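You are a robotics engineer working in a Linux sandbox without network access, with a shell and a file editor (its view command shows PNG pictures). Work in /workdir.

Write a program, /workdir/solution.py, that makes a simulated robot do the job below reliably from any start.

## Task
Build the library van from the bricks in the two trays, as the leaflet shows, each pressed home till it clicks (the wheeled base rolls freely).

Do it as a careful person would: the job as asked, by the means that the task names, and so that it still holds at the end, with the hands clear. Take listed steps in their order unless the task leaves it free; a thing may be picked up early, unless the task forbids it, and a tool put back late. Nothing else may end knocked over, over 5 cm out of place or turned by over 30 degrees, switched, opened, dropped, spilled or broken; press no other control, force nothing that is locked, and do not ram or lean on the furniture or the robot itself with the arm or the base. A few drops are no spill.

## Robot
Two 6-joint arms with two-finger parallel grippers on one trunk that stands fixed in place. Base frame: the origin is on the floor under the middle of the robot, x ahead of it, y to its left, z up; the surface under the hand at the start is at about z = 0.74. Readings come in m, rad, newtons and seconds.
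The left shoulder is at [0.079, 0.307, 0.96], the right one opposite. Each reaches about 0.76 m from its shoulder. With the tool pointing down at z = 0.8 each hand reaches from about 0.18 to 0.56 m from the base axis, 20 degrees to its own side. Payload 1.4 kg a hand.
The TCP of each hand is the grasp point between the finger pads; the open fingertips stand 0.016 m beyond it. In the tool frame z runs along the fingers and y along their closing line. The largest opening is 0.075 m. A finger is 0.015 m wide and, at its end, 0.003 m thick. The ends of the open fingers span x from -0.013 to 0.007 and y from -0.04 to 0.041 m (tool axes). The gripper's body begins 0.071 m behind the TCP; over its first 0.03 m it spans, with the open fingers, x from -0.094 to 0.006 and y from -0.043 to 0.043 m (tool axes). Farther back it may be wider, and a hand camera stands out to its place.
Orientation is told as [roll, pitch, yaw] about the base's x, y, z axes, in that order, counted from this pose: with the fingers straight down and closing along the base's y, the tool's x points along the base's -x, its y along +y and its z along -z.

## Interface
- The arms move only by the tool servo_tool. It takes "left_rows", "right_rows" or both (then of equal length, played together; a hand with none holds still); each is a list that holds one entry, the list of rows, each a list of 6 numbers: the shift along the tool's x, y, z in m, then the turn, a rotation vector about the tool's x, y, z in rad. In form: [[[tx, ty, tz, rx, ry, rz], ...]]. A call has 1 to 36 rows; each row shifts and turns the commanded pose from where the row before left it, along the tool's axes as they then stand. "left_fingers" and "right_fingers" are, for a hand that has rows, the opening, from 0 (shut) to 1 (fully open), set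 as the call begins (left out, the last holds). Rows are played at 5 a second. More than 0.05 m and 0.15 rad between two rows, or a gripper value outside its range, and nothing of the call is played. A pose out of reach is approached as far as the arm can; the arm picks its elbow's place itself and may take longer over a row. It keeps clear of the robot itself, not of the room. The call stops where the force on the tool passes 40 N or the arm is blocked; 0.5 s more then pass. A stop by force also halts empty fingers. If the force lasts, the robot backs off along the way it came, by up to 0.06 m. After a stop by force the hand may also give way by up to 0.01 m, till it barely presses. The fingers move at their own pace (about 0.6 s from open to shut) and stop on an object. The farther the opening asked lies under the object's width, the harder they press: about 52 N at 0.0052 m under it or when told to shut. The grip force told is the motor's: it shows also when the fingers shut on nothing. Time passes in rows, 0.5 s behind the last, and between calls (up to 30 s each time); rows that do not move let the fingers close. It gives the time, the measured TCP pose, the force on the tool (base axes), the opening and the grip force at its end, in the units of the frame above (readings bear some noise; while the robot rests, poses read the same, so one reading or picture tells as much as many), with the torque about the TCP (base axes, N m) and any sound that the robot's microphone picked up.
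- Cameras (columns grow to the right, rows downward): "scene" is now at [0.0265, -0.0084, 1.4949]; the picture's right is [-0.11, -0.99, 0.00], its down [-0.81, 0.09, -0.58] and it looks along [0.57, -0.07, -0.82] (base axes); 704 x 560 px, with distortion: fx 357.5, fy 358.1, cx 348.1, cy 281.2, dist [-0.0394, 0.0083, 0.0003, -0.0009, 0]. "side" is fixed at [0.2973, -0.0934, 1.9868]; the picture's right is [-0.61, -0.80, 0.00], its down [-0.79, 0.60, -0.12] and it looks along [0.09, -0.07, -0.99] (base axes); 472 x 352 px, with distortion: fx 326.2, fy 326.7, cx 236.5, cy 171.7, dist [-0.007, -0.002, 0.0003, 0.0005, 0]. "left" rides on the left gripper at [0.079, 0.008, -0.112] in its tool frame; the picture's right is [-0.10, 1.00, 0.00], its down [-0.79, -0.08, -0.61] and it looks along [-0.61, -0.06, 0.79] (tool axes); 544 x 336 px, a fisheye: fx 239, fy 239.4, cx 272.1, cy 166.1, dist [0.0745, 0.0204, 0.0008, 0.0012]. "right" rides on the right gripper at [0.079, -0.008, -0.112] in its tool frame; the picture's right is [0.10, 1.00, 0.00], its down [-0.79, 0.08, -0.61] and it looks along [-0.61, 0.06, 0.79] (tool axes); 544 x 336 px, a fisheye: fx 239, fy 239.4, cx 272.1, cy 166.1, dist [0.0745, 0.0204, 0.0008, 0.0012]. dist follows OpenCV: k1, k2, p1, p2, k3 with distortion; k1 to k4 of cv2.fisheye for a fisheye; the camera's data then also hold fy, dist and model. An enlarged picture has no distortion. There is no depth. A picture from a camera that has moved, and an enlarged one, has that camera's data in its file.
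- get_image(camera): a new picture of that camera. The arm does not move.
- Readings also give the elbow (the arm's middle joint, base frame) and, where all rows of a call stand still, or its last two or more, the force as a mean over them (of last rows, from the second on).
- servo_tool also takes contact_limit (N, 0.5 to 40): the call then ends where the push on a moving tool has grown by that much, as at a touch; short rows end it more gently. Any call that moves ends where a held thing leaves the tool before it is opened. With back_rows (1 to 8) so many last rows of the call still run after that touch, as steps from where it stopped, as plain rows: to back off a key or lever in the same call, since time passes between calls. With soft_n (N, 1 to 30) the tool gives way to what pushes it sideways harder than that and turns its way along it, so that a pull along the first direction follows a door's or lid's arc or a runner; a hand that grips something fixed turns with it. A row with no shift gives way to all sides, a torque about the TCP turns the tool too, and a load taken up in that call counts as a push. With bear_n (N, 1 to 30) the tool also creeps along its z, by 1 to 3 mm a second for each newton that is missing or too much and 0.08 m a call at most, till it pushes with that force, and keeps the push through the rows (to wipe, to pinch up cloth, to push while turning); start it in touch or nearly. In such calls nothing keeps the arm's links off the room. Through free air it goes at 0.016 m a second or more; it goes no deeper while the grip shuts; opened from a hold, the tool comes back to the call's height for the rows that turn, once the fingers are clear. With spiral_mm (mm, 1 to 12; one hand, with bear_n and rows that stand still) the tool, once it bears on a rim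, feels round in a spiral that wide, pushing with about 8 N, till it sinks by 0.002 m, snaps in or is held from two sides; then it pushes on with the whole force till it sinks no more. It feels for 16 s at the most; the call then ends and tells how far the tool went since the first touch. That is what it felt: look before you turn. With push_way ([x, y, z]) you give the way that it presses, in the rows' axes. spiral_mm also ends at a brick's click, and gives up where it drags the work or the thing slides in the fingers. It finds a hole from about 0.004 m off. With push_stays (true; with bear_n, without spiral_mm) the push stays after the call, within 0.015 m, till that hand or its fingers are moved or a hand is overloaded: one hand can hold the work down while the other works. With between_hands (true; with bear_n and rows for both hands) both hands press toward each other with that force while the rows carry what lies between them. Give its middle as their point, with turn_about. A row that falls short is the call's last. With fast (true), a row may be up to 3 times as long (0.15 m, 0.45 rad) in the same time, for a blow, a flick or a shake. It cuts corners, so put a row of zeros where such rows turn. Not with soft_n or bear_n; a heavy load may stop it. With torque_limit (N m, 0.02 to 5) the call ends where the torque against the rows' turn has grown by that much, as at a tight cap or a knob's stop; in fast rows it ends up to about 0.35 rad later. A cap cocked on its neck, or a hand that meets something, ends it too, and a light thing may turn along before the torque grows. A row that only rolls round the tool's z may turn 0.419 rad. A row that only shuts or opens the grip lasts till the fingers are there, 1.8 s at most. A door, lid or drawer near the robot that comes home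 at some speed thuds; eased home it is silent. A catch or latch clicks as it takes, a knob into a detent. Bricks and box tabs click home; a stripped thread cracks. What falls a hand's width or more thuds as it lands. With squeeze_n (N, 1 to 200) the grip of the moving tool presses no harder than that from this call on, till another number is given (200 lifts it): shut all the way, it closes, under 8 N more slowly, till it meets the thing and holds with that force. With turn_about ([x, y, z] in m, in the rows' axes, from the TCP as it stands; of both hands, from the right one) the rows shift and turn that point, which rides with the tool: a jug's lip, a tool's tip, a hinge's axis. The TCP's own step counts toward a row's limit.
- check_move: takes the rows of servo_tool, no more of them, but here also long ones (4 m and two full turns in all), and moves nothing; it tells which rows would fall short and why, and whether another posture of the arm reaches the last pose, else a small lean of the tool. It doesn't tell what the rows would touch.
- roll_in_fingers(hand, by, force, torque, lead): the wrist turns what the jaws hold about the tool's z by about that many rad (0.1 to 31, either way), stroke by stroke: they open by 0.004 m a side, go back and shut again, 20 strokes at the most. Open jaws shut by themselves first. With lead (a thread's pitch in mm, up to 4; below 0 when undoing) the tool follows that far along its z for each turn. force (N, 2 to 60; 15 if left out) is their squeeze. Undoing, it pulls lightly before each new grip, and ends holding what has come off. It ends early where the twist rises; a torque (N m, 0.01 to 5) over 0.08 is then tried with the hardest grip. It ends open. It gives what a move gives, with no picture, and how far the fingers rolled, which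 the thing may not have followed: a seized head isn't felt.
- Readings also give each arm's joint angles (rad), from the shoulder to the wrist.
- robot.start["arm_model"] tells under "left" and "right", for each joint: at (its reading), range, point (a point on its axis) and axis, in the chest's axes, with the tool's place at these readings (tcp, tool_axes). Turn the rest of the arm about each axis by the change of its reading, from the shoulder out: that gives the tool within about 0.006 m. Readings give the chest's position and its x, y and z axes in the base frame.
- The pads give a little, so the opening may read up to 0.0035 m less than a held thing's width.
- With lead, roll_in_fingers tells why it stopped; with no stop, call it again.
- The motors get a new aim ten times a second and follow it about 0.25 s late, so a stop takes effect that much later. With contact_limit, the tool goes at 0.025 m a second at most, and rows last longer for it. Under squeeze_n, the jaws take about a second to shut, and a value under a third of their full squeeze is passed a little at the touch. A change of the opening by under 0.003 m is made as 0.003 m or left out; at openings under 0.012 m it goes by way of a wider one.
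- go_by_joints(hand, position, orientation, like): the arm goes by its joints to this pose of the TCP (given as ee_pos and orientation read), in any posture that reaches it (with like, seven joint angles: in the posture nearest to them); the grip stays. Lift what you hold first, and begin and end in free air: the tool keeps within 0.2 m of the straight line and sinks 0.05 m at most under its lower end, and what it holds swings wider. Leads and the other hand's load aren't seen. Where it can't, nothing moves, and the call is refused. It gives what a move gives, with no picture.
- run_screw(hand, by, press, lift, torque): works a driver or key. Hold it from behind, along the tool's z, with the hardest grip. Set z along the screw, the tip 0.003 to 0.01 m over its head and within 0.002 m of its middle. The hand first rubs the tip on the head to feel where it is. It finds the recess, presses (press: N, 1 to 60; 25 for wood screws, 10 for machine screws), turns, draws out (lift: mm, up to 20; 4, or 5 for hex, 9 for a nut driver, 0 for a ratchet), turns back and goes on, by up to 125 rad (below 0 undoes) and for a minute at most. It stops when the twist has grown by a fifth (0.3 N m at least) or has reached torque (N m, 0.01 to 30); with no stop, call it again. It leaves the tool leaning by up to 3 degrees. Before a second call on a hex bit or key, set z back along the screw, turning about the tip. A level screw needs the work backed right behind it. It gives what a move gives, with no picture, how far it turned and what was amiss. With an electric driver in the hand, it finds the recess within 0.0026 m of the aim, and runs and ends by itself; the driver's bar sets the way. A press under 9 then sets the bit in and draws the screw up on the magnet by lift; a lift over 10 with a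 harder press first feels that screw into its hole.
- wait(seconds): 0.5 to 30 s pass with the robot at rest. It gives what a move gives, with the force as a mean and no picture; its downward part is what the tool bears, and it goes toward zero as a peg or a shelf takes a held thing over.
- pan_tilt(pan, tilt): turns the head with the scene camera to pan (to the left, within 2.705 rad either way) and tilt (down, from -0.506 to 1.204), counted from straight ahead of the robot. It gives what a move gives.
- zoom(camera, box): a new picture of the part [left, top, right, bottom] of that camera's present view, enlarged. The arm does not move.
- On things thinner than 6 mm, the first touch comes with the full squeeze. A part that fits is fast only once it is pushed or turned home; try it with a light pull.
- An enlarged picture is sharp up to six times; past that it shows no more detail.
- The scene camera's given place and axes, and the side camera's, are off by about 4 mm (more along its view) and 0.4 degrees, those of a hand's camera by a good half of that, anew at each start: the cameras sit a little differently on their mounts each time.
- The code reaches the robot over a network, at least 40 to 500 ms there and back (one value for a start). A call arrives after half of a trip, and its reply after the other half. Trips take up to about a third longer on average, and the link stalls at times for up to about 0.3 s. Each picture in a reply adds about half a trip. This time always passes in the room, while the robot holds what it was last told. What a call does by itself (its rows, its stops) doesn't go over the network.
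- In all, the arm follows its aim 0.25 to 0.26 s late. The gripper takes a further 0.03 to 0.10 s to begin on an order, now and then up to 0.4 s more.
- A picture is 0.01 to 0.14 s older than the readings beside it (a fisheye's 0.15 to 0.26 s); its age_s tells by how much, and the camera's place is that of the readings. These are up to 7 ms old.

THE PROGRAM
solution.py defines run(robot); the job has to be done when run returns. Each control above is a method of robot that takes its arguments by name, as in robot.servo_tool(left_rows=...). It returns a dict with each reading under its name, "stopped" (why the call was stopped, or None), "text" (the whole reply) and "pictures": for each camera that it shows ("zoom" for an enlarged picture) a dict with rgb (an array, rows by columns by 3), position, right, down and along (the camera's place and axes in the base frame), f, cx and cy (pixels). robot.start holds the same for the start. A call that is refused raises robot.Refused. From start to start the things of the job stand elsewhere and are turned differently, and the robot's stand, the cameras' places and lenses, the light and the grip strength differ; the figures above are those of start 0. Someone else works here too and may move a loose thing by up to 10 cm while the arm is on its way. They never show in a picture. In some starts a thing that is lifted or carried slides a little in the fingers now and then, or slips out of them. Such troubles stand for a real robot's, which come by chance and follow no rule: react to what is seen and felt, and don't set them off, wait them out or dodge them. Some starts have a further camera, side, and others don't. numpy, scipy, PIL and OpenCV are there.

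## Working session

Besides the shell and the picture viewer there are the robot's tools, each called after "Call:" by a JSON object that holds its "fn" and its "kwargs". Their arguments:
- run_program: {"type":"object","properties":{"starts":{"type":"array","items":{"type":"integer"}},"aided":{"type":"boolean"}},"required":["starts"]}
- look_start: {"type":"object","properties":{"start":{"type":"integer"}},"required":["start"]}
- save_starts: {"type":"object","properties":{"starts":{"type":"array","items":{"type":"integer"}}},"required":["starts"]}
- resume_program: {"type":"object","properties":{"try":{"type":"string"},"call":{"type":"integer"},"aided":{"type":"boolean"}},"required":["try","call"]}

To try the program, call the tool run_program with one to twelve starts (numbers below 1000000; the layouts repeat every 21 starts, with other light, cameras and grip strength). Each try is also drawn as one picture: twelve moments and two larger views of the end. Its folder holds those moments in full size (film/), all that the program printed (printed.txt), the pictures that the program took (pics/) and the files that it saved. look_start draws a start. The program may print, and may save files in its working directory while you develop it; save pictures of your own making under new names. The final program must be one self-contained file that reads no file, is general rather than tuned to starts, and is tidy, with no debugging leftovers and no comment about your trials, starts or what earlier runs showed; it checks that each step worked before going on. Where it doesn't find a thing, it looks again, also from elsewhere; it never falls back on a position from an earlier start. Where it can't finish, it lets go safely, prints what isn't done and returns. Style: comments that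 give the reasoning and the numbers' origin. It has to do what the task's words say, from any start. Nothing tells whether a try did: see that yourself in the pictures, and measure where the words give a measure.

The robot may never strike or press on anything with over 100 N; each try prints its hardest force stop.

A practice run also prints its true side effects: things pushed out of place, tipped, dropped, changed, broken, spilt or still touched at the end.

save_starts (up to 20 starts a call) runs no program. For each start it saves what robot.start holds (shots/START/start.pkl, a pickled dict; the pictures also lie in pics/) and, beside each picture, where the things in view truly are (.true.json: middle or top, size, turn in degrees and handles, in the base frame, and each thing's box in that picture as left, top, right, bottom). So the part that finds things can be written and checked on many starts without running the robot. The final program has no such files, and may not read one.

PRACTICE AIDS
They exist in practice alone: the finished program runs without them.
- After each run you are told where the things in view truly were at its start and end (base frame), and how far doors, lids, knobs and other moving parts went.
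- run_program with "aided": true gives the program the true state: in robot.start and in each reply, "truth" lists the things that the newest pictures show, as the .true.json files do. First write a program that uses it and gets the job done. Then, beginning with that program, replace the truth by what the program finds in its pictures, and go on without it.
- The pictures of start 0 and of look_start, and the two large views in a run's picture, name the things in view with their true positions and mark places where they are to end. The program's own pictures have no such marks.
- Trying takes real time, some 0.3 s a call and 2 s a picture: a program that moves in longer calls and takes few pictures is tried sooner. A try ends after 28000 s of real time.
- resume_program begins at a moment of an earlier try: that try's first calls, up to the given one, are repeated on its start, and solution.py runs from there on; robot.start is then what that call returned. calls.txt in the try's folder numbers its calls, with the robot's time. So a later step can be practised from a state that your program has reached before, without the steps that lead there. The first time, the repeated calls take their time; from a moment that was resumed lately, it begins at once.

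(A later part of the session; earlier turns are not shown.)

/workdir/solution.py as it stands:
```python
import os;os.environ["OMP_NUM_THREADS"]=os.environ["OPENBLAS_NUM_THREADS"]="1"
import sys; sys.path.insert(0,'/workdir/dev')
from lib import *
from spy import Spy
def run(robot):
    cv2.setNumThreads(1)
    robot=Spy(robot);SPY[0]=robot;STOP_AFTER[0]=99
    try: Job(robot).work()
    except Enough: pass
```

```bash
cd /workdir && python dev/build.py /tmp/final.py && sed -n 1,440p /tmp/final.py
```

```text
/tmp/final.py 2629 lines
"""Build the library van from the bricks in the two trays.

The scene camera finds the trays, the wheeled base and the parts. One arm, the builder,
gets the base set down where it is steadiest, and the other passes it what it can't reach.

The joints' readings are some millimetres and degrees off, while a part has to be within
0.4 mm of its studs. So edge models of the held part and of the van are fitted to one and
the same close-up of the hand's camera, and the wrist shifts the part till the two agree.
The part is then set down and pressed until its click is heard.

Each step is checked by picture, opening, force or sound. After any trouble the hands are
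emptied, the table is surveyed anew, and the work goes on from what is seen.
"""

import collections
import contextlib
import copy
import functools
import itertools
import math
import re

import cv2
import numpy as np
from scipy.spatial import ConvexHull, cKDTree
from scipy.spatial.transform import Rotation

MM = 0.001
DEG = math.pi / 180


# ---------------------------------------------------------------------------
# Poses (4 x 4 matrices)
# ---------------------------------------------------------------------------

def turn(vector):
    """Rotation matrix of a rotation vector."""
    return cv2.Rodrigues(np.asarray(vector, float))[0]


def turns(axis, angles):
    """Rotation matrices about one unit axis, for any array of angles."""
    cross, angles = np.cross(np.eye(3), axis), np.asarray(angles)[..., None, None]
    return np.eye(3) + np.sin(angles) * cross + (1 - np.cos(angles)) * (cross @ cross)


def turn_vector(matrix):
    return Rotation.from_matrix(matrix).as_rotvec()


def pose(rotation=np.eye(3), position=(0, 0, 0)):
    result = np.zeros(np.shape(rotation)[:-2] + (4, 4))
    result[..., :3, :3], result[..., :3, 3], result[..., 3, 3] = rotation, position, 1
    return result


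def shift(x=0.0, y=0.0, z=0.0):
    return pose(position=(x, y, z))


def spin(x=0.0, y=0.0, z=0.0):
    return pose(turn((x, y, z)))


def flat(x, y, z, yaw):
    """Pose of something that stands level."""
    return pose(turn((0, 0, yaw)), (x, y, z))


def turned(frame, yaw):
    """The pose turned about the upright through its origin."""
    return pose(turn((0, 0, yaw)) @ frame[:3, :3], frame[:3, 3])


def inverse(frame):
    return pose(frame[:3, :3].T, -frame[:3, :3].T @ frame[:3, 3])


def apply(frame, points):
    return np.asarray(points) @ frame[:3, :3].T + frame[:3, 3]


def twist_of(frame):
    """Shift and rotation vector of a pose, as six numbers."""
    return np.r_[frame[:3, 3], turn_vector(frame[:3, :3])]


def pose_of(twist):
    return pose(turn(twist[3:]), twist[:3])


def yaw_of(frame):
    return math.atan2(frame[1, 0], frame[0, 0])


def wrap(angle):
    return (angle + math.pi) % (2 * math.pi) - math.pi


def unit(vector):
    return np.asarray(vector) / (np.linalg.norm(vector) + 1e-12)


def turn_onto(vector, goal):
    """The least rotation that takes one unit vector to the other."""
    return turn(unit(np.cross(vector, goal)) * math.acos(min(1.0, np.dot(vector, goal))))


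def axes_pose(axes, position):
    """Pose from three rounded axes."""
    return pose(Rotation.from_matrix(np.array(axes, float).T).as_matrix(), position)


# ---------------------------------------------------------------------------
# Models of the parts. Their measures come from fitting them to close-ups.
# A part's frame lies in the middle of its underside, x along its longer side
# (on a sloped brick: down the slope).
# ---------------------------------------------------------------------------

PITCH = 16 * MM
BRICK_HEIGHT = 19.2 * MM
PLATE_HEIGHT = 6.4 * MM
SIDE_GAP = 0.2 * MM                 # each side stands this far inside the grid
STUD_RADIUS, STUD_BORE, STUD_HEIGHT = 4.65 * MM, 2.9 * MM, 4.35 * MM
TOE_HEIGHT = 6.6 * MM               # of a sloped brick's low end
WINDOW_POST, WINDOW_BAR = 4.8 * MM, 6 * MM
ROUND_RADIUS = 7.8 * MM
WALL, PIN_RADIUS, TUBE_RADIUS = 2.7 * MM, 3 * MM, 6.5 * MM      # in a part's underside
DECK_TOP, DECK_BOTTOM = 32.2 * MM, 22.6 * MM
KEEL = np.array([60, 29.5, 15.5]) * MM      # the block under the deck: half length, half width, underside
AXLE, AXLE_HEIGHT = 48.8 * MM, 14.2 * MM
WHEEL_RADIUS, HUB_RADIUS, WHEEL_FACES = 14.15 * MM, 7.7 * MM, (33 * MM, 46.2 * MM)


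def half_spaces(corners):
    """Rows (n, d) of the planes n.p + d <= 0 that bound the corners' hull."""
    planes = ConvexHull(corners).equations
    return planes[np.unique(planes.round(5) + 0.0, axis=0, return_index=True)[1]]


def box_corners(low, high):
    return np.array(list(itertools.product(*zip(low, high))), float)


def face_points(corners, spacing):
    """Points all over a four-cornered face."""
    a, b, c, d = corners
    across = int(max(np.linalg.norm(b - a), np.linalg.norm(c - d)) / spacing) + 2
    along = int(max(np.linalg.norm(d - a), np.linalg.norm(c - b)) / spacing) + 2
    return np.linspace(np.linspace(a, b, across), np.linspace(d, c, across), along).reshape(-1, 3)


def box_points(corners, spacing):
    faces = ((0, 1, 3, 2), (4, 5, 7, 6), (0, 1, 5, 4), (2, 3, 7, 6), (0, 2, 6, 4), (1, 3, 7, 5))
    return np.vstack([face_points(corners[list(face)], spacing) for face in faces])


class Solids:
    """Convex bodies, for hiding and collision tests."""

    def __init__(self, hulls=()):
        self.hulls = [np.asarray(hull) for hull in hulls]
        planes = [half_spaces(hull) for hull in self.hulls]
        count = max([len(p) for p in planes], default=1)
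        self.planes = np.array([np.resize(p, (count, 4)) for p in planes]).reshape(-1, count, 4)

    def moved(self, frame):
        other = Solids()
        other.hulls = [apply(frame, hull) for hull in self.hulls]
        other.planes = self.planes @ inverse(frame)
        return other

    def __add__(self, more):
        both = Solids()
        both.hulls = self.hulls + more.hulls
        count = max(self.planes.shape[1], more.planes.shape[1])
        both.planes = np.concatenate([p[:, np.arange(count) % p.shape[1]]
                                      for p in (self.planes, more.planes)])
        return both

    def distance(self, points):
        """A lower bound of each point's distance from the bodies; negative inside."""
        if not self.hulls:
            return np.full(len(points), np.inf)
        return (self.planes[..., :3] @ points.T + self.planes[..., 3:]).max(1).min(0)

    def hide(self, points, eye, grow=-0.15 * MM):
        """Which points cannot be seen from the eye."""
        hidden = np.zeros(len(points), bool)
        for planes in self.planes:
            at_point = planes[:, :3] @ points.T + (planes[:, 3:] - grow)
            at_eye = (planes[:, :3] @ eye + planes[:, 3] - grow)[:, None]
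            crossing = at_point / (at_point - at_eye + 1e-15)
            enter = np.where(at_point > 0, np.where(at_eye > 0, 2, crossing), 0).max(0)
            leave = np.where(at_eye > 0, crossing, 1).min(0)
            hidden |= enter < leave
        return hidden


def line(start, end):
    """Points along an edge, each followed by the edge's direction; corners are left out."""
    start, end = np.array(start, float), np.array(end, float)
    length = np.linalg.norm(end - start)
    count = max(1, int(length / (2 * MM)))
    along = (np.arange(count)[:, None] + 0.75) / (count + 0.5)
    return np.hstack([start + along * (end - start), np.tile((end - start) / length, (count, 1))])


def ring(centre, radius, axis=2, count=16):
    """The same for a circle about one of the three axes."""
    angle = (np.arange(count) + 0.5) * 2 * math.pi / count
    first, second = np.eye(3)[(axis + 1) % 3], np.eye(3)[(axis + 2) % 3]
    cos, sin = np.cos(angle)[:, None], np.sin(angle)[:, None]
    return np.hstack([centre + radius * (cos * first + sin * second), cos * second - sin * first])


def prism(profile, low, high):
    """Corners and edges of an (x, z) outline drawn out along y."""
    ends = [[(x, y, z) for x, z in profile] for y in (low, high)]
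    edges = [line(a, b) for a, b in zip(*ends)]
    edges += [line(end[i - 1], end[i]) for end in ends for i in range(len(end))]
    return np.array(ends[0] + ends[1]), np.vstack(edges)


def rectangle(half, bottom, top):
    return [(-half, bottom), (half, bottom), (half, top), (-half, top)]


def rests(*tips):
    """Upright, and then tipped by each of these angles (degrees about x and y)."""
    return [spin(x * DEG, y * DEG) for x, y in ((0, 0), *tips)]


ANY_SIDE = rests((90, 0), (-90, 0), (0, 90), (0, -90), (180, 0))


class Shape:
    """Something rigid: its bodies, their edges, its cylinders (two ends and a radius), and how it can lie."""

    def __init__(self, hulls, edges, studs=(), barrels=(), sides=ANY_SIDE[:1], hollow=()):
        self.bare_edges, self.rests = np.vstack(edges), sides
        self.studs = np.array(studs, float).reshape(-1, 3)
        self.barrels, self.hollow = list(barrels), list(hollow)
        self.bodies = Solids(hulls)
        up = np.array([0, 0, STUD_HEIGHT])
        stud = np.vstack([ring(up, STUD_RADIUS), ring(up, STUD_BORE), ring(0 * up, STUD_RADIUS, count=12)])
        self.edges = np.vstack([self.bare_edges] + [stud + np.r_[at, 0, 0, 0] for at in self.studs])
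        knob = Solids([np.vstack([ring(z, STUD_RADIUS, count=8)[:, :3] for z in (0 * up, up)])])
        self.solids = sum((knob.moved(pose(position=at)) for at in self.studs), self.bodies)
        self.corners = np.vstack(self.solids.hulls)
        self.low, self.high = self.corners.min(0), self.corners.max(0)
        self.middle = (self.low + self.high) / 2
        self.box = Solids([box_corners(self.low, self.high)])

    def joined(self, other, frame):
        """This with the other set on it at that pose, less the studs and edges that get covered."""
        added = other.bodies.moved(frame)
        studs = np.vstack([self.studs[added.distance(self.studs + (0, 0, 2 * MM)) > 0], apply(frame, other.studs)])
        edges = [self.bare_edges[added.distance(self.bare_edges[:, :3]) > 0.45 * MM],
                 np.hstack([apply(frame, other.bare_edges[:, :3]), other.bare_edges[:, 3:] @ frame[:3, :3].T])]
        barrels = [(apply(frame, start), apply(frame, end), radius) for start, end, radius in other.barrels]
        return Shape(self.bodies.hulls + added.hulls, edges, studs, self.barrels + barrels)

    def rest_at(self, frame):
        """Which of the rests is nearest to this pose; 0 is upright."""
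        return int(np.argmax([rest[2, :3] @ frame[2, :3] for rest in self.rests]))

    def set_on(self, height, frame):
        """The pose raised or lowered till the lowest corner is at that height."""
        return shift(z=height - apply(frame, self.corners)[:, 2].min()) @ frame

    def settled(self, height, frame):
        """The pose, near this one, in which the shape lies flat on that level."""
        up = frame[:3, :3] @ self.rests[self.rest_at(frame)][2, :3]
        return self.set_on(height, pose(turn_onto(up, (0, 0, 1)) @ frame[:3, :3], frame[:3, 3]))

    def seen_from(self, eye):
        """The edge points, with the cylinders' outlines, that show from there."""
        edges = [self.edges] + (self.hollow if unit(eye)[2] < -0.25 else [])    # edge-on, the underside shows nothing
        for start, end, radius in self.barrels:
            side = np.cross(end - start, eye - start)
            side *= radius / (np.linalg.norm(side) + 1e-12)
            edges += [line(start + s, end + s) for s in (side, -side)]
        edges = np.vstack(edges)
        return edges[~self.solids.hide(edges[:, :3], eye)]


def stud_grid(columns, rows, height):
    return [((i - (columns - 1) / 2) * PITCH, (j - (rows - 1) / 2) * PITCH, height)
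            for i in range(columns) for j in range(rows)]


def half_width(studs):
    return studs * PITCH / 2 - SIDE_GAP


def underside(columns, rows):
    """The inner edges of the walls, and of the pins or tubes that stand between the studs' places."""
    x, y = half_width(columns) - WALL, half_width(rows) - WALL
    corners = [(-x, -y, 0), (x, -y, 0), (x, y, 0), (-x, y, 0)]
    return [line(corners[i - 1], corners[i]) for i in range(4)] + [
        ring(np.array(at), radius, count=12) for at in stud_grid(columns - 1, max(1, rows - 1), 0)
        for radius in ((PIN_RADIUS,) if rows == 1 else (TUBE_RADIUS, STUD_RADIUS))]


def make_brick(columns, rows, height):
    hull, edges = prism(rectangle(half_width(columns), 0, height), -half_width(rows), half_width(rows))
    return Shape([hull], [edges], stud_grid(columns, rows, height), (), ANY_SIDE, underside(columns, rows))


def make_slope(rows):
    half, height = half_width(2), BRICK_HEIGHT
    profile = [(-half, 0), (half, 0), (half, TOE_HEIGHT), (0, height), (-half, height)]
    hull, edges = prism(profile, -half_width(rows), half_width(rows))
    # It can't stand on its toe; upside down it lies on that and on its studs.
    sides = rests((90, 0), (-90, 0), (0, -90), (0, 138.5))
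    return Shape([hull], [edges], stud_grid(2, rows, height)[:rows], (), sides, underside(2, rows))


def make_window(columns):
    half, depth, height = half_width(columns), half_width(1), 2 * BRICK_HEIGHT
    inner, sill, lintel = half - WINDOW_POST, WINDOW_BAR, height - WINDOW_BAR
    bars = [box_corners((a, -depth, c), (b, depth, d)) for a, b, c, d in (
        (-half, half, 0, sill), (-half, half, lintel, height),
        (-half, -inner, 0, height), (inner, half, 0, height))]
    edges = [prism(profile, -depth, depth)[1]
             for profile in (rectangle(half, 0, height), rectangle(inner, sill, lintel))]
    return Shape(bars, edges, stud_grid(columns, 1, height), (), ANY_SIDE, underside(columns, 1))


def make_round():
    ends = np.array([(0, 0, 0), (0, 0, BRICK_HEIGHT)])
    hull = np.vstack([ring(end, ROUND_RADIUS, count=12)[:, :3] for end in ends])
    rims = [ring(end, ROUND_RADIUS, count=24) for end in ends]
    return Shape([hull], rims, ends[1:], [(*ends, ROUND_RADIUS)], ANY_SIDE, [ring(ends[0], STUD_RADIUS)])


def make_base():
    deck, deck_edges = prism(rectangle(half_width(8), DECK_BOTTOM, DECK_TOP), -half_width(4), half_width(4))
    keel, keel_edges = prism(rectangle(KEEL[0], KEEL[2], DECK_BOTTOM), -KEEL[1], KEEL[1])
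    hulls, edges, barrels = [deck, keel], [deck_edges, keel_edges[keel_edges[:, 2] < DECK_BOTTOM - MM]], []
    for x, side in itertools.product((-AXLE, AXLE), (-1, 1)):
        ends = np.array([(x, side * y, AXLE_HEIGHT) for y in WHEEL_FACES])
        hulls.append(np.vstack([ring(end, WHEEL_RADIUS, 1, 14)[:, :3] for end in ends]))
        edges += [ring(end, WHEEL_RADIUS, 1, 32) for end in ends] + [ring(ends[1], HUB_RADIUS, 1, 20)]
        barrels.append((*ends, WHEEL_RADIUS))
    return Shape(hulls, edges, stud_grid(8, 4, DECK_TOP), barrels)


SHAPES = {
    "base": make_base(),
    "brick 2x4": make_brick(4, 2, BRICK_HEIGHT),
    "brick 1x2": make_brick(2, 1, BRICK_HEIGHT),
    "plate 2x4": make_brick(4, 2, PLATE_HEIGHT),
    "plate 3x4": make_brick(4, 3, PLATE_HEIGHT),
    "slope 2x4": make_slope(4),
    "slope 2x2": make_slope(2),
    "window 1x2": make_window(2),
    "window 1x4": make_window(4),
    "round 1x1": make_round(),
}


def symmetries(kind):
    """The turns about its upright axis that leave a part as it is."""
    step = 15 if kind == "round 1x1" else 360 if kind.startswith("slope") else 180
    return [spin(z=angle * DEG) for angle in range(0, 360, step)]


# ---------------------------------------------------------------------------
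# The leaflet
# ---------------------------------------------------------------------------

class Slot:
    """A part's place on the base: in studs from its middle toward the front (u)
    and the left (v), in plates over the deck, and its yaw in degrees."""

    def __init__(self, colour, kind, u, v, level, yaw):
        self.colour, self.kind, self.u, self.v = colour, kind, u, v
        self.frame = flat(u * PITCH, v * PITCH, DECK_TOP + level * PLATE_HEIGHT, yaw * DEG)

    def __str__(self):
        return f"{self.colour} {self.kind} at ({self.u}, {self.v})"


# The steps as the leaflet on the table pictures them.
LEAFLET = [
    [Slot("teal", "brick 2x4", -2, v, 0, 0) for v in (-1, 1)],
    [Slot("teal", "brick 2x4", 1, 0, 0, 90), Slot("teal", "slope 2x4", 3, 0, 0, 0)],
    [Slot(colour, "brick 1x2", i - 2.5, 0, 3, 90) for i, colour in enumerate(("red", "yellow", "blue"))],
    [Slot(colour, "brick 1x2", i - 2.5, 0, 6, 90) for i, colour in enumerate(("green", "purple", "orange"))],
    [Slot("white", "window 1x2", 1, v, 3, 0) for v in (-1.5, 1.5)],
    [Slot("white", "window 1x4", u, 0, 3, 90) for u in (-3.5, 2.5)],
    [Slot("teal", "plate 2x4", -2, v, 9, 0) for v in (-1, 1)] + [Slot("white", "plate 3x4", 1.5, 0, 9, 90)],
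    [Slot("yellow", "slope 2x2", -3, 0, 10, 0), Slot("yellow", "slope 2x2", -1, 0, 10, 180),
     Slot("orange", "round 1x1", 1.5, -0.5, 10, 0)],
]


def studs_under(slot):
    """The studs that hold a part, in its own frame."""
    studs = [apply(other.frame, SHAPES[other.kind].studs) for step in LEAFLET for other in step]
    studs = apply(inverse(slot.frame), np.vstack(studs + [SHAPES["base"].studs]))
    return studs[(np.abs(studs) < (*SHAPES[slot.kind].high[:2], MM)).all(1)]


# ---------------------------------------------------------------------------
# The gripper, in the tool's axes
# ---------------------------------------------------------------------------

FULL_OPENING = 0.075
NOTHING_HELD = 8 * MM       # half the width of the narrowest part
FINGERTIP = 16 * MM
# Sections of a finger in mm: distance behind its tip, thickness, and how far it
# reaches along -x. It ends at x = 6 on the camera's side. Measured with the
# other hand's camera.
FINGER = np.array([(0, 3, 7), (15, 5.5, 21), (28, 10, 33), (55, 26, 58), (87, 26, 88)]) * MM
FINGER_FRONT = 6 * MM
HOUSING = [box_corners((-0.094, -0.052, -0.10), (0.008, 0.052, -0.071)),
           box_corners((-0.078, -0.034, -0.20), (-0.01, 0.034, -0.10)),
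           box_corners((-0.01, -0.014, -0.128), (0.07, 0.014, -0.112)),     # the camera's stalk
           box_corners((0.066, -0.026, -0.138), (0.104, 0.026, -0.102))]    # the camera


def finger_sections(opening, side):
    """Four corners for each section: inner front, outer front, outer back, inner back."""
    return np.array([[(x, side * (opening / 2 + y), FINGERTIP - behind)
                      for x, y in ((FINGER_FRONT, 0), (FINGER_FRONT, thick), (-back, thick), (-back, 0))]
                     for behind, thick, back in FINGER])


def make_fingers(opening):
    hulls, edges = [], []
    for side in (-1, 1):
        sections = finger_sections(opening, side)
        hulls += [np.vstack(pair) for pair in zip(sections, sections[1:])]
        edges += [line(a[corner], b[corner]) for a, b in zip(sections[:2], sections[1:]) for corner in (1, 3)]
        edges += [line(sections[0, 0], sections[0, corner]) for corner in (1, 3)]
    return Shape(hulls, edges)
```

```bash
cd /workdir && sed -n 440,1060p /tmp/final.py
```

```text
# ---------------------------------------------------------------------------
# Fitting a model to a picture
# ---------------------------------------------------------------------------

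class Picture:
    """An enlarged (so undistorted) picture, with the camera's pose in the base frame."""

    def __init__(self, data, camera=None):
        self.rgb = np.asarray(data["rgb"])
        self.f, self.centre = data["f"], np.array([data["cx"], data["cy"]])
        self.size = np.array(self.rgb.shape[1::-1])
        self.camera = camera_pose(data) if camera is None else camera
        # How well a level's height and tilt are known in it: a hand's camera is less sure of its place.
        self.level_spread = (0.5 * MM, 0.005) if camera is None else (5 * MM, 0.02)
        self.smooth = cv2.GaussianBlur(self.rgb.astype(np.float32), (0, 0), 1.0)
        self.slopes = [cv2.Sobel(self.smooth, cv2.CV_32F, 1 - axis, axis, scale=1 / 8) for axis in (0, 1)]
        # What counts as a faint edge: well above the grain, and less where it is dark.
        grain = np.median(np.abs(self.slopes[0][::3, ::3]))
        light = cv2.blur(self.smooth.mean(2), (7, 7))
        self.faint = (1.0 + 4 * grain) * (0.35 + light / 220)
        self.fields = {}

    @property
    def eye(self):
        return self.camera[:3, 3]

    def cut_out(self, cut):
        """The part [rows, columns] as a picture of its own."""
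        other = copy.copy(self)
        other.rgb, other.smooth, other.faint = self.rgb[cut], self.smooth[cut], self.faint[cut]
        other.slopes, other.fields = [slope[cut] for slope in self.slopes], {}
        other.centre = self.centre - (cut[1].start, cut[0].start)
        other.size = np.array(other.rgb.shape[1::-1])
        return other

    def project(self, points):
        """Pixels and depths of base-frame points."""
        local = apply(inverse(self.camera), points)
        depth = np.maximum(local[..., 2:], 1e-3)
        return self.f * local[..., :2] / depth + self.centre, depth[..., 0]

    def on_level(self, pixels, height):
        """Where the rays of these pixels meet a level plane."""
        pixels = np.asarray(pixels, float)
        rays = np.concatenate([(pixels - self.centre) / self.f, np.ones_like(pixels[..., :1])], -1)
        rays = rays @ self.camera[:3, :3].T
        return self.eye + rays * (height - self.eye[2]) / rays[..., 2:]

    def holds(self, pixels, margin=2):
        return ((pixels > margin) & (pixels < self.size - 1 - margin)).all(-1)

    def scale_at(self, point):
        """Pixels per metre there."""
        return self.f / self.project(point)[1]

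    def sample(self, image, pixels):
        pixels = np.asarray(pixels, np.float32)
        grid = pixels.reshape(len(pixels), -1, 2)
        found = cv2.remap(image, grid, None, cv2.INTER_LINEAR, borderMode=cv2.BORDER_REPLICATE)
        return found.reshape(pixels.shape[:-1] + image.shape[2:])

    def edges_across(self, pixels, normals, reach):
        """Offsets and weights (0 to 1) of all edges that cross each short search line."""
        steps = np.arange(-reach - 1, reach + 2)
        spots = pixels[:, None] + steps[:, None] * normals[:, None]
        gx, gy = (self.sample(slope, spots) for slope in self.slopes)
        nx, ny = normals[:, 0, None, None], normals[:, 1, None, None]
        across = np.sqrt(((gx * nx + gy * ny) ** 2).mean(2))
        along = np.sqrt(((gx * ny - gy * nx) ** 2).mean(2))
        before, here, after = across[:, :-2], across[:, 1:-1], across[:, 2:]
        peak = (here > before) & (here >= after)
        offsets = steps[1:-1] + np.where(peak, 0.5 * (before - after) / (before - 2 * here + after - 1e-9), 0)
        faint = self.sample(self.faint, spots[:, 1:-1])
        clear = np.maximum(here - 1.5 * along[:, 1:-1], 0) ** 2
        return offsets, peak * clear / (here ** 2 + faint ** 2)

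    def direction_field(self, shrink):
        """Edge direction (doubled angle) times certainty, at a coarser scale."""
        if shrink not in self.fields:
            small = cv2.resize(self.smooth, None, fx=1 / shrink, fy=1 / shrink, interpolation=cv2.INTER_AREA)
            faint = cv2.resize(self.faint, small.shape[1::-1], interpolation=cv2.INTER_AREA)
            gx, gy = (cv2.Sobel(small, cv2.CV_32F, 1 - axis, axis, scale=1 / 8) for axis in (0, 1))
            xx, yy, xy = (gx * gx).mean(2), (gy * gy).mean(2), (gx * gy).mean(2)
            norm = xx + yy + (faint * (1 + 0.5 * shrink)) ** 2
            self.fields[shrink] = np.dstack([(xx - yy) / norm, 2 * xy / norm])
        return self.fields[shrink]


def camera_pose(data):
    return axes_pose([data[axis] for axis in ("right", "down", "along")], data["position"])


def visible_edges(picture, shape, frame, screens=None):
    """The model's edge points that neither it nor the screens (base frame) hide."""
    edges = shape.seen_from(apply(inverse(frame), picture.eye))
    if screens is not None:
        edges = edges[~screens.hide(apply(frame, edges[:, :3]), picture.eye, grow=0.7 * MM)]
    return edges


def trace(picture, edges, frame):
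    """Pixels of edge points and the edges' normals in the picture."""
    pixels = picture.project(apply(frame, edges[:, :3]))[0]
    tangents = picture.project(apply(frame, edges[:, :3] + 1e-4 * edges[:, 3:]))[0] - pixels
    tangents /= np.linalg.norm(tangents, axis=1)[:, None] + 1e-12
    return pixels, tangents[:, ::-1] * (1, -1)


def search(picture, shape, guesses, reach, screens=None, cell=0.9 * MM, lying=True):
    """Slide each guess over the picture; give (score, pose) of its best match, best first.

    A match scores the agreement of the edges' directions, which averages to
    nothing over clutter. The pose is moved along the level it is lying on, or
    else square to the line of sight.
    """
    scale = picture.scale_at(apply(guesses[0], shape.middle))
    if picture.f / scale < 0.03:    # at or behind the camera
        return []
    shrink = max(1, round(scale * cell))
    span = int(reach * scale / shrink) + 1
    field = cv2.copyMakeBorder(picture.direction_field(shrink), *[2 * span] * 4, cv2.BORDER_CONSTANT)
    windows = np.lib.stride_tricks.sliding_window_view(field, (2 * span + 1, 2 * span + 1), (0, 1))
    matches = []
    for guess in guesses:
        pixels, normals = trace(picture, visible_edges(picture, shape, guess, screens), guess)
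        cells = np.rint((pixels + 0.5) / shrink - 0.5).astype(int) + span
        # One point to a cell, or a face seen edge-on would outweigh the rest; and 400 are enough.
        chosen = np.sort(np.unique(cells @ (1, 1j), return_index=True)[1])
        chosen = chosen[np.linspace(0, len(chosen) - 1, min(len(chosen), 400)).astype(int)]
        cells, normals = cells[chosen], normals[chosen]
        inside = ((cells >= 0) & (cells < windows.shape[1::-1])).all(1)
        if inside.sum() < 12:
            continue
        nx, ny = normals[inside].T
        wanted = np.stack([nx * nx - ny * ny, 2 * nx * ny], 1).astype(np.float32)
        scores = np.tensordot(wanted, windows[cells[inside, 1], cells[inside, 0]], 2) / len(cells)
        row, column = np.unravel_index(scores.argmax(), scores.shape)
        middle = apply(guess, shape.middle)
        pixel = picture.project(middle)[0] + (np.array([column, row]) - span) * shrink
        ray = picture.camera[:3, :3] @ np.r_[(pixel - picture.centre) / picture.f, 1]
        normal = np.array([0, 0, 1]) if lying else ray
        spot = picture.eye + ray * ((middle - picture.eye) @ normal) / (ray @ normal)
        matches.append((float(scores.max()), pose(position=spot - middle) @ guess))
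    return sorted(matches, key=lambda match: -match[0])


class Fit:
    """A fitted pose, the share of the model's edge points found there, and how many there are."""

    def __init__(self, frame, score=0.0, count=0):
        self.frame, self.score, self.count = frame, score, count


def lying_spread(sideways, height, tilt, yaw):
    """The spread, for refine, of something that lies on a level."""
    return [sideways, sideways, height, tilt, tilt, yaw]


def refine(picture, shape, guess, spread, reach=2 * MM, screens=None, prior=None):
    """Pull the model's edges onto the picture's.

    spread: how far the pose may be from the prior (default: the guess), as three
    shifts and three turns in the base's axes. Every edge near a model point
    pulls on it, inside a window that narrows step by step.
    """
    frame, prior = guess, guess if prior is None else prior
    per_spread = np.kron(np.eye(2), prior[:3, :3]) / np.array(spread)[:, None]
    stiffness = per_spread.T @ per_spread
    scale = picture.scale_at(apply(guess, shape.middle))
    widest = np.clip(reach * scale, 2, 60)
    for stage, window in enumerate((widest, max(2.0, widest / 2), 2.0)):
        if stage != 1:
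            edges = visible_edges(picture, shape, frame, screens)
        pixels, normals = trace(picture, edges, frame)
        inside = picture.holds(pixels)
        if inside.sum() < 12:
            return Fit(guess)
        points, pixels, normals = edges[inside, :3], pixels[inside], normals[inside]
        offsets, weights = picture.edges_across(pixels, normals, int(window) + 2)
        # How each point moves along its normal when the pose changes.
        local = inverse(picture.camera) @ frame
        x, y, z = apply(local, points).T
        nx, ny = normals.T
        pull = np.stack([nx, ny, -(nx * x + ny * y) / z], 1) * (picture.f / z)[:, None] @ local[:3, :3]
        rates = np.hstack([pull, np.cross(points, pull)])
        away, change = twist_of(inverse(prior) @ frame), np.zeros(6)
        for width in np.geomspace(window / 2, max(0.8, window / 5), 7):
            near = weights * np.exp(-0.5 * ((offsets - (rates @ change)[:, None]) / width) ** 2)
            total = near.sum(1)
            targets = (near * offsets).sum(1) / (total + 1e-9)
            # Neighbouring points err alike, so each counts as thrice as vague as the window.
            trust = total / (total + 0.3) / (3 * width) ** 2
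            normal = rates.T @ (rates * trust[:, None]) + stiffness
            change = np.linalg.solve(normal, rates.T @ (trust * targets) - stiffness @ away)
        frame = frame @ pose_of(change)
    # Points that fall together in the picture, as those of a face seen edge-on do, count as one.
    shares = 1 / cKDTree(pixels).query_ball_point(pixels, MM * scale, return_length=True)
    return Fit(frame, float(np.average(near.max(1), weights=shares)), shares.sum())


def evidence_of(fit, filled=1.0, coloured=False):
    """Edges found count for a model and edges missed against it, so a small part does not
    win by fitting a piece of a large one. It also counts how far its colour fills it."""
    return fit.count * ((fit.score + 0.1 * coloured) * min(1.0, filled / 0.8) - 0.2)


def fit_near(picture, shape, frame, reach, spread, screens):
    """The best fit within reach of that pose."""
    # Sliding a guess over the picture keeps its size, so there are guesses at several distances.
    sight = unit(apply(frame, shape.middle) - picture.eye)
    depth, wide, guesses = reach * np.linalg.norm(sight[:2]) + 2 * MM, reach > 8 * MM, [frame]
    yaws = (-8, -4, 0, 4, 8) if wide else (0,)
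    for far in (0, -0.4, 0.4, -0.8, 0.8) if wide else (0, -0.7, 0.7):
        yawed = [shift(*sight * depth * far) @ turned(frame, yaw * DEG) for yaw in yaws]
        guesses += [match for _, match in search(picture, shape, yawed, reach, screens, lying=False)[:1]]
    fit = max((refine(picture, shape, guess, spread, 3 * MM, screens) for guess in guesses), key=lambda fit: fit.score)
    return refine(picture, shape, fit.frame, spread, 1.2 * MM, screens)


def in_right_row(picture, shape, fit, spread, screens):
    """Studs repeat, so a fair fit can be whole rows off. This moves it to the best row."""
    rows, columns = np.minimum(np.rint(shape.high[:2] / PITCH - 0.1), (3, 1))
    steps = [(x, 0) for x in range(-3, 4) if 0 < abs(x) <= rows] + [(0, y) for y in (-1, 1) if columns]
    while steps:
        other = max((refine(picture, shape, fit.frame @ shift(x * PITCH, y * PITCH), spread, 2 * MM, screens)
                     for x, y in steps), key=evidence_of)
        if evidence_of(other) < 1.1 * max(evidence_of(fit), 0) + 5:
            break
        fit = refine(picture, shape, other.frame, spread, 1.2 * MM, screens)
    return fit


# ---------------------------------------------------------------------------
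# Finding the things on the table with the scene camera
# ---------------------------------------------------------------------------

TABLE = 0.74                        # height of the table, as the task gives it
TRAY_FLOOR, TRAY_RIM_TOP, TRAY_RIM = 6 * MM, 13 * MM, 6 * MM

# Range of hue (degrees) of each plastic with the table as grey, and its least saturation.
HUES = {"red": (-20, 13, 0.5), "orange": (13, 32, 0.5), "yellow": (32, 60, 0.5), "green": (85, 157, 0.3),
        "teal": (157, 197, 0.35), "blue": (197, 243, 0.4), "purple": (243, 300, 0.3)}
WOOD_SATURATION = 0.7   # the trays' rims have the hue of the warm ones, but stay under this


def lens_pixels(data, local):
    """Where points, in the camera's axes, fall in its plain (distorted) picture."""
    local = np.asarray(local, float)
    off_axis = np.hypot(local[..., 0], local[..., 1]) + 1e-9
    if data["model"] == "fisheye":
        radius, terms = np.arctan2(off_axis, local[..., 2]), data["dist"]
    else:
        radius, terms = off_axis / local[..., 2], data["dist"][:2]
    radius = radius * (1 + sum(k * radius ** (2 * i + 2) for i, k in enumerate(terms)))
    return local[..., :2] * (radius / off_axis)[..., None] * (data["f"], data["fy"]) + (data["cx"], data["cy"])


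def stitch(tiles, points):
    """Enlarged pictures of one camera at rest, blended into one picture that just holds these points."""
    f = float(np.median([tile["f"] for tile in tiles]))
    corners = np.array([(-tile["cx"] / tile["f"], -tile["cy"] / tile["f"]) for tile in tiles]) * f
    local = apply(inverse(camera_pose(tiles[0])), points)
    pixels = f * local[:, :2] / local[:, 2:]
    origin, size = pixels.min(0), tuple(int(n) for n in np.ptp(pixels, axis=0))
    total, weight = np.zeros(size[::-1] + (3,), np.float32), np.zeros(size[::-1], np.float32)
    for tile, corner in zip(tiles, corners):
        place = np.c_[np.eye(2) * f / tile["f"], corner - origin]
        inward = [np.minimum(np.arange(n), np.arange(n)[::-1]) for n in tile["rgb"].shape[:2]]
        share = cv2.warpAffine(np.minimum.outer(*inward).astype(np.float32), place, size)
        total += share[..., None] * cv2.warpAffine(tile["rgb"].astype(np.float32), place, size,
                                                   flags=cv2.INTER_CUBIC, borderMode=cv2.BORDER_REPLICATE)
        weight += share
    rgb = (total / (weight[..., None] + 1e-6)).clip(0, 255).astype(np.uint8)
    return dict(tiles[0], rgb=rgb, f=f, cx=-origin[0], cy=-origin[1])


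def disc(diameter):
    return cv2.getStructuringElement(cv2.MORPH_ELLIPSE, (int(diameter) | 1,) * 2)
< truncated lines 281-341 >
...(np.abs(y) < 0.42) & (saturation < 0.25) & (hue_gap(hue, 350) > 25),
                      cv2.MORPH_CLOSE, 5)
        self.leaflet = self.near_edge(paper, value)

        hue, saturation, value = hue_saturation_value(from_above(TABLE + TRAY_RIM_TOP), grey)
        tray = ((hue_gap(hue, 350) < 25) & (saturation > 0.08) | (hue_gap(hue, 30) < 20) & (saturation > 0.25))
        tray = morph(tray & self.on_table(x, y, 0.01) & (x > self.front + 0.02), cv2.MORPH_CLOSE, 3)
        self.trays = [self.rectangle_in(tray & (side * y > -0.05)) for side in (1, -1)]
        self.trays = [tray for tray in self.trays if tray is not None]
        self.rims = Solids([hull for tray in self.trays for hull in self.rims_of(*tray)])
        self.solids = self.rims
        if self.leaflet is not None:
            self.solids += Solids([[(x + back, y, TABLE + z) for x, y in self.leaflet
                                    for back, z in ((0, -0.02), (0.05, 0.3), (0.15, 0.3), (0.15, -0.02))]])

    def largest(self, mask, narrowest):
        """Outline points (base frame) of the largest patch, without holes and narrow outgrowths."""
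        filled = np.zeros(mask.shape, np.uint8)
        cv2.drawContours(filled, cv2.findContours(mask.astype(np.uint8), cv2.RETR_EXTERNAL,
                                                  cv2.CHAIN_APPROX_NONE)[0], -1, 1, -1)
        outlines = cv2.findContours(morph(filled, cv2.MORPH_OPEN, narrowest / self.STEP).astype(np.uint8),
                                    cv2.RETR_EXTERNAL, cv2.CHAIN_APPROX_NONE)[0]
        if not outlines:
            return None
        return max(outlines, key=cv2.contourArea)[:, 0, ::-1] * self.STEP + self.origin

    def near_edge(self, mask, value):
        """The two ends of the leaflet's foot: a line through the mask's near side, as far as an edge runs there."""
        outline = self.largest(mask, 0.05)
        if outline is None:
            return None
        ys = np.linspace(outline[:, 1].min() + 0.06, outline[:, 1].max() - 0.06, 15)
        xs = np.array([outline[np.abs(outline[:, 1] - y) < 2 * self.STEP, 0].min() for y in ys])
        slope = np.median((xs[7:] - xs[:-7]) / (ys[7:] - ys[:-7]))
        crossing, middle = np.median(xs - slope * ys), ys.mean()
        ys = middle + np.arange(-0.36, 0.36, self.STEP)
        cells = np.rint((np.c_[crossing + slope * ys, ys] - self.origin) / self.STEP).astype(int)
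        across = value[np.clip(cells[:, :1] + np.arange(-5, 6), 0, len(value) - 1), cells[:, 1:]]
        edge = morph(np.ptp(across, axis=1)[None] > 0.06, cv2.MORPH_CLOSE, 7)[0] | (np.abs(ys - middle) < 0.07)
        run = np.cumsum(~edge)
        ends = ys[run == run[len(ys) // 2]][[0, -1]]
        return np.c_[crossing + slope * ends, ends]

    def rectangle_in(self, mask):
        """Pose and half sizes of a tray. Medians of its sides ignore bricks that touch it."""
        outline = self.largest(mask, 0.06)
        if outline is None:
            return None
        middle = (outline.min(0) + outline.max(0)) / 2

        def sides(yaw):
            local = (outline - middle) @ turn((0, 0, yaw))[:2, :2]
            axis = np.abs(local / np.abs(local).max(0)).argmax(1)
            groups = [local[(axis == a) & (sign * local[:, a] > 0), a] for a in (0, 1) for sign in (-1, 1)]
            places = np.array([np.median(group) for group in groups])
            return sum(np.minimum(np.abs(g - p), 4 * MM).sum() for g, p in zip(groups, places)), places

        yaw = min(np.arange(-45, 45, 0.5) * DEG, key=lambda yaw: sides(yaw)[0])
        places = sides(yaw)[1].reshape(2, 2)
        return flat(*middle, TABLE, yaw) @ shift(*places.mean(1)), np.ptp(places, axis=1) / 2 + self.STEP / 2

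    @staticmethod
    def rims_of(frame, half):
        x, y = half
        rims = (((-x, -y), (TRAY_RIM - x, y)), ((x - TRAY_RIM, -y), (x, y)),
                ((-x, -y), (x, TRAY_RIM - y)), ((-x, y - TRAY_RIM), (x, y)))
        return [apply(frame, box_corners((*low, -0.02), (*high, TRAY_RIM_TOP))) for low, high in rims]

    def level(self, point):
        """Height of what lies under this point: the table or a tray's floor."""
        inside = any((np.abs(apply(inverse(frame), np.r_[point[:2], TABLE])[:2]) < half).all()
                     for frame, half in self.trays)
        return TABLE + inside * TRAY_FLOOR

    def on_table(self, x, y, margin):
        return (x > self.front + margin) & (x < 0.8) & (y > self.sides[0] + margin) & (y < self.sides[1] - margin)

    def work_space(self):
        """Corners of the space over the table in which the parts lie."""
        return box_corners((self.front - 0.02, self.sides[0] - 0.02, TABLE), (0.76, self.sides[1] + 0.02, TABLE + 0.05))

    def on_leaflet(self, x, y):
        """Mask of the points of the table that lie behind the leaflet's foot."""
        if self.leaflet is None:
            return np.zeros(np.shape(x), bool)
        (x0, y0), (x1, y1) = self.leaflet
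        return (x > np.interp(y, (y0, y1), (x0, x1)) - 6 * MM) & (y > y0 - 0.01) & (y < y1 + 0.01)

    def settled(self, shape, frame):
        return shape.settled(self.level(apply(frame, shape.middle)), frame)


def silhouette(picture, solids, grow=0):
    """Mask of the picture that these bodies cover."""
    mask = np.zeros(picture.rgb.shape[:2], np.uint8)
    for hull in solids.hulls:
        outline = cv2.convexHull(np.rint(picture.project(hull)[0].clip(-2e4, 2e4)).astype(np.int32))
        cv2.fillConvexPoly(mask, outline, 1)
        if grow:
            cv2.polylines(mask, [outline], True, 1, 2 * grow)
    return mask > 0


class Part:
    """A loose thing as last seen."""

    def __init__(self, colour, kind, frame=np.eye(4), shape=None):
        self.colour, self.kind, self.frame, self.shape = colour, kind, frame, shape or SHAPES[kind]
        self.evidence = 0.0     # how clearly the picture in which it was found showed it
        self.seen_as = None     # what ties a hand's sightings of it together

    def __str__(self):
        return f"{self.colour} {self.kind}"

    @property
    def middle(self):
        return apply(self.frame, self.shape.middle)

    @property
    def solids(self):
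        return self.shape.solids.moved(self.frame)

    @property
    def rest(self):
        return self.shape.rest_at(self.frame)

    @property
    def bottom(self):
        return apply(self.frame, self.shape.corners)[:, 2].min()

    @property
    def perched(self):
        """Whether it lies on the van."""
        return self.bottom > TABLE + DECK_BOTTOM

    def overlaps(self, other):
        inner = box_points(self.shape.middle + (self.shape.box.hulls[0] - self.shape.middle) * 0.75, 5 * MM)
        space = other.shape.bodies if other.kind == "base" else other.shape.box     # with a window's opening
        return space.distance(apply(inverse(other.frame) @ self.frame, inner)).min() < -MM

    def on_each_side(self):
        return [Part(self.colour, self.kind, rest, self.shape) for rest in self.shape.rests]


def distinct_yaws(model):
    """The yaws that differ to the eye, as closely as the part's size needs."""
    span = 360 // len(symmetries(model.kind)) if model.shape is SHAPES[model.kind] else 360
    if abs(model.frame[2, 2]) < 0.9:    # half a turn gives what lying on the opposite side would
        span = max(span, 180)
    size = max(model.shape.high - model.shape.low)
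    return np.arange(0, span, 15 if size < 0.025 else 9 if size < 0.05 else 6 if size < 0.1 else 4) * DEG


def matches_near(picture, mask, models, pixel, reach, level, screens=None):
    """Parts like these models (which give a kind and how it lies) around a pixel of their colour's mask.

    level gives the height of what lies under a point.
    """
    near = picture.on_level(pixel, TABLE + 0.015)
    hidden = False if screens is None else silhouette(picture, screens)
    for model in models:
        shape = model.shape
        lying = shape.set_on(level(near), model.frame)
        middle = apply(lying, shape.middle)
        spot = picture.on_level(pixel, middle[2])
        guesses = [flat(*spot, yaw) @ shift(*-middle) @ lying for yaw in distinct_yaws(model)]
        for _, guess in search(picture, shape, guesses, reach, cell=1.3 * MM)[:3]:
            guess = shape.set_on(level(apply(guess, shape.middle)), guess)
            fit = refine(picture, shape, guess, lying_spread(0.01, *picture.level_spread, 0.2), 2.5 * MM, screens)
            part = Part(model.colour, model.kind, fit.frame, shape)
            inside = silhouette(picture, part.solids)
            if fit.count and inside.any():
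                part.evidence = evidence_of(fit, (mask | hidden)[inside].mean(), model.colour in HUES)
                yield part


def best_set(candidates, wanted):
    """Of these candidates, those with most evidence that neither overlap nor are more than is wanted."""
    distinct = []
    for part in sorted(candidates, key=lambda part: -part.evidence):
        if not any(other.kind == part.kind and np.linalg.norm(other.middle - part.middle) < 5 * MM
                   for other in distinct):
            distinct.append(part)

    def best(rest, wanted):
        rest = [part for part in rest if part.kind in wanted]
        if not rest:
            return []
        first, still_wanted = rest[0], list(wanted)
        still_wanted.remove(first.kind)
        apart = [part for part in rest[1:] if not clashes[id(first), id(part)]]
        return max([first] + best(apart, still_wanted), best(rest[1:], wanted),
                   key=lambda parts: sum(part.evidence for part in parts))

    distinct = distinct[:18]
    clashes = {(id(a), id(b)): a.overlaps(b) or b.overlaps(a) for a, b in itertools.combinations(distinct, 2)}
    return best(distinct, wanted)


class Overview:
    """A view of the table with about 1.5 pixels to the millimetre, sorted by colours."""

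    def __init__(self, picture, furniture, known=()):
        self.picture, self.furniture, self.known = picture, furniture, list(known)
        corners = np.float32([(0, 0), (1, 0), (1, 1), (0, 1)] * picture.size)
        to_table = cv2.getPerspectiveTransform(corners, np.float32(picture.on_level(corners, TABLE)[:, :2]))
        x, y = cv2.split(cv2.perspectiveTransform(
            np.dstack(np.meshgrid(*(np.arange(n, dtype=np.float32) for n in picture.size))), to_table))
        self.open = furniture.on_table(x, y, -0.004) & ~furniture.on_leaflet(x, y)
        grey = table_grey(picture.smooth[self.open & (x > 0.32) & (x < 0.66) & (np.abs(y) < 0.45)][::50])
        for part in known:
            self.open &= ~silhouette(picture, part.solids, grow=6)
        _, saturation, value = tones = hue_saturation_value(picture.smooth, grey)
        # Seeds are where a part surely is, and colours all that may belong to it.
        self.colours = {colour: colour_mask(colour, *tones, lenient=True) for colour in (*HUES, "white")}
        self.seeds = {colour: colour_mask(colour, *tones) for colour in HUES}
        black = (value < 0.33) & ~np.any(list(self.seeds.values()), 0)
        wood = silhouette(picture, furniture.rims, grow=6) | (x < furniture.front + 6 * MM)
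        for colour in ("red", "orange", "yellow"):
            self.seeds[colour] &= ~wood | (saturation > WOOD_SATURATION)
        # White parts hardly differ from the table in colour, but they are full of edges.
        coloured = black | (saturation > 0.28)
        steep = cv2.magnitude(*picture.slopes).mean(2) > 1.3 * picture.faint
        edgy = morph(steep & self.open & ~morph(coloured, cv2.MORPH_DILATE, 9), cv2.MORPH_CLOSE, 19)
        self.seeds.update(white=morph(edgy, cv2.MORPH_OPEN, 9),
                          black=morph(morph(black, cv2.MORPH_CLOSE, 9), cv2.MORPH_OPEN, 11))
        self.colours["black"] = coloured | edgy     # the base gets built on

    def candidates(self, models):
        """All that looks like one of these models, which are of one colour."""
        picture, colour, found = self.picture, models[0].colour, []
        rest = morph(self.seeds[colour] & self.open, cv2.MORPH_OPEN, 3)
        for _ in range(30):
            # The thickest patch that is left comes first.
            density = cv2.blur(rest.astype(np.float32), (41, 41))
            pixel = np.array(cv2.minMaxLoc(cv2.blur(density, (21, 21)))[3])
            scale = picture.scale_at(picture.on_level(pixel, TABLE))
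            if density.max() * 41 ** 2 < 110 * (MM * scale) ** 2:
                break
            reach = 0.07 if colour == "black" else 0.03
            half = int((reach + max(max(model.shape.high - model.shape.low) for model in models) * 0.7) * scale)
            corner = np.maximum(pixel - half, 0)
            cut = np.s_[corner[1]:pixel[1] + half, corner[0]:pixel[0] + half]
            detail = picture.cut_out(cut)
            parts = [part for part in matches_near(detail, self.colours[colour][cut], models,
                                                   pixel - corner, reach, self.furniture.level)
                     if part.evidence > 5 and self.furniture.on_table(*part.middle[:2], 0)
                     and not self.furniture.on_leaflet(*part.middle[:2]) and not any(map(part.overlaps, self.known))]
            found += parts
            before = rest[cut].sum()
            for part in sorted(parts, key=lambda part: -part.evidence)[:1]:
                rest[cut] &= ~silhouette(detail, part.solids, grow=5)
            if before - rest[cut].sum() < 100:
                rest = cv2.circle(rest.astype(np.uint8), tuple(map(int, pixel)), 32, 0, -1) > 0
        return found

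    def find(self, wanted):
        """The wanted parts (models, one for each), as far as they are found. They get masked out."""
        parts = []
        for colour in sorted({model.colour for model in wanted}, key=lambda colour: colour == "white"):
            kinds = [model.kind for model in wanted if model.colour == colour]
            for sides in (np.s_[:1], np.s_[1:]):    # what does not stand upright may have fallen over
                models = {model.kind: model for model in wanted if model.colour == colour and model.kind in kinds}
                models = [lying for model in models.values() for lying in model.on_each_side()[sides]]
                for part in best_set(self.candidates(models), kinds) if models else ():
                    self.open &= ~silhouette(self.picture, part.solids)
                    self.known.append(part)
                    parts.append(part)
                    kinds.remove(part.kind)
        return parts


# ---------------------------------------------------------------------------
# Arms
# ---------------------------------------------------------------------------

FINGERS_DOWN = np.diag([-1.0, 1.0, -1.0])
JOINTS = [0, 1, 3, 4, 5, 6]         # the third of the seven readings is no joint
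SHOULDER, WRIST = 1, [3, 4, 5]      # among those six

# The joints' figures (rad) come from moving each one slowly to and fro.
```

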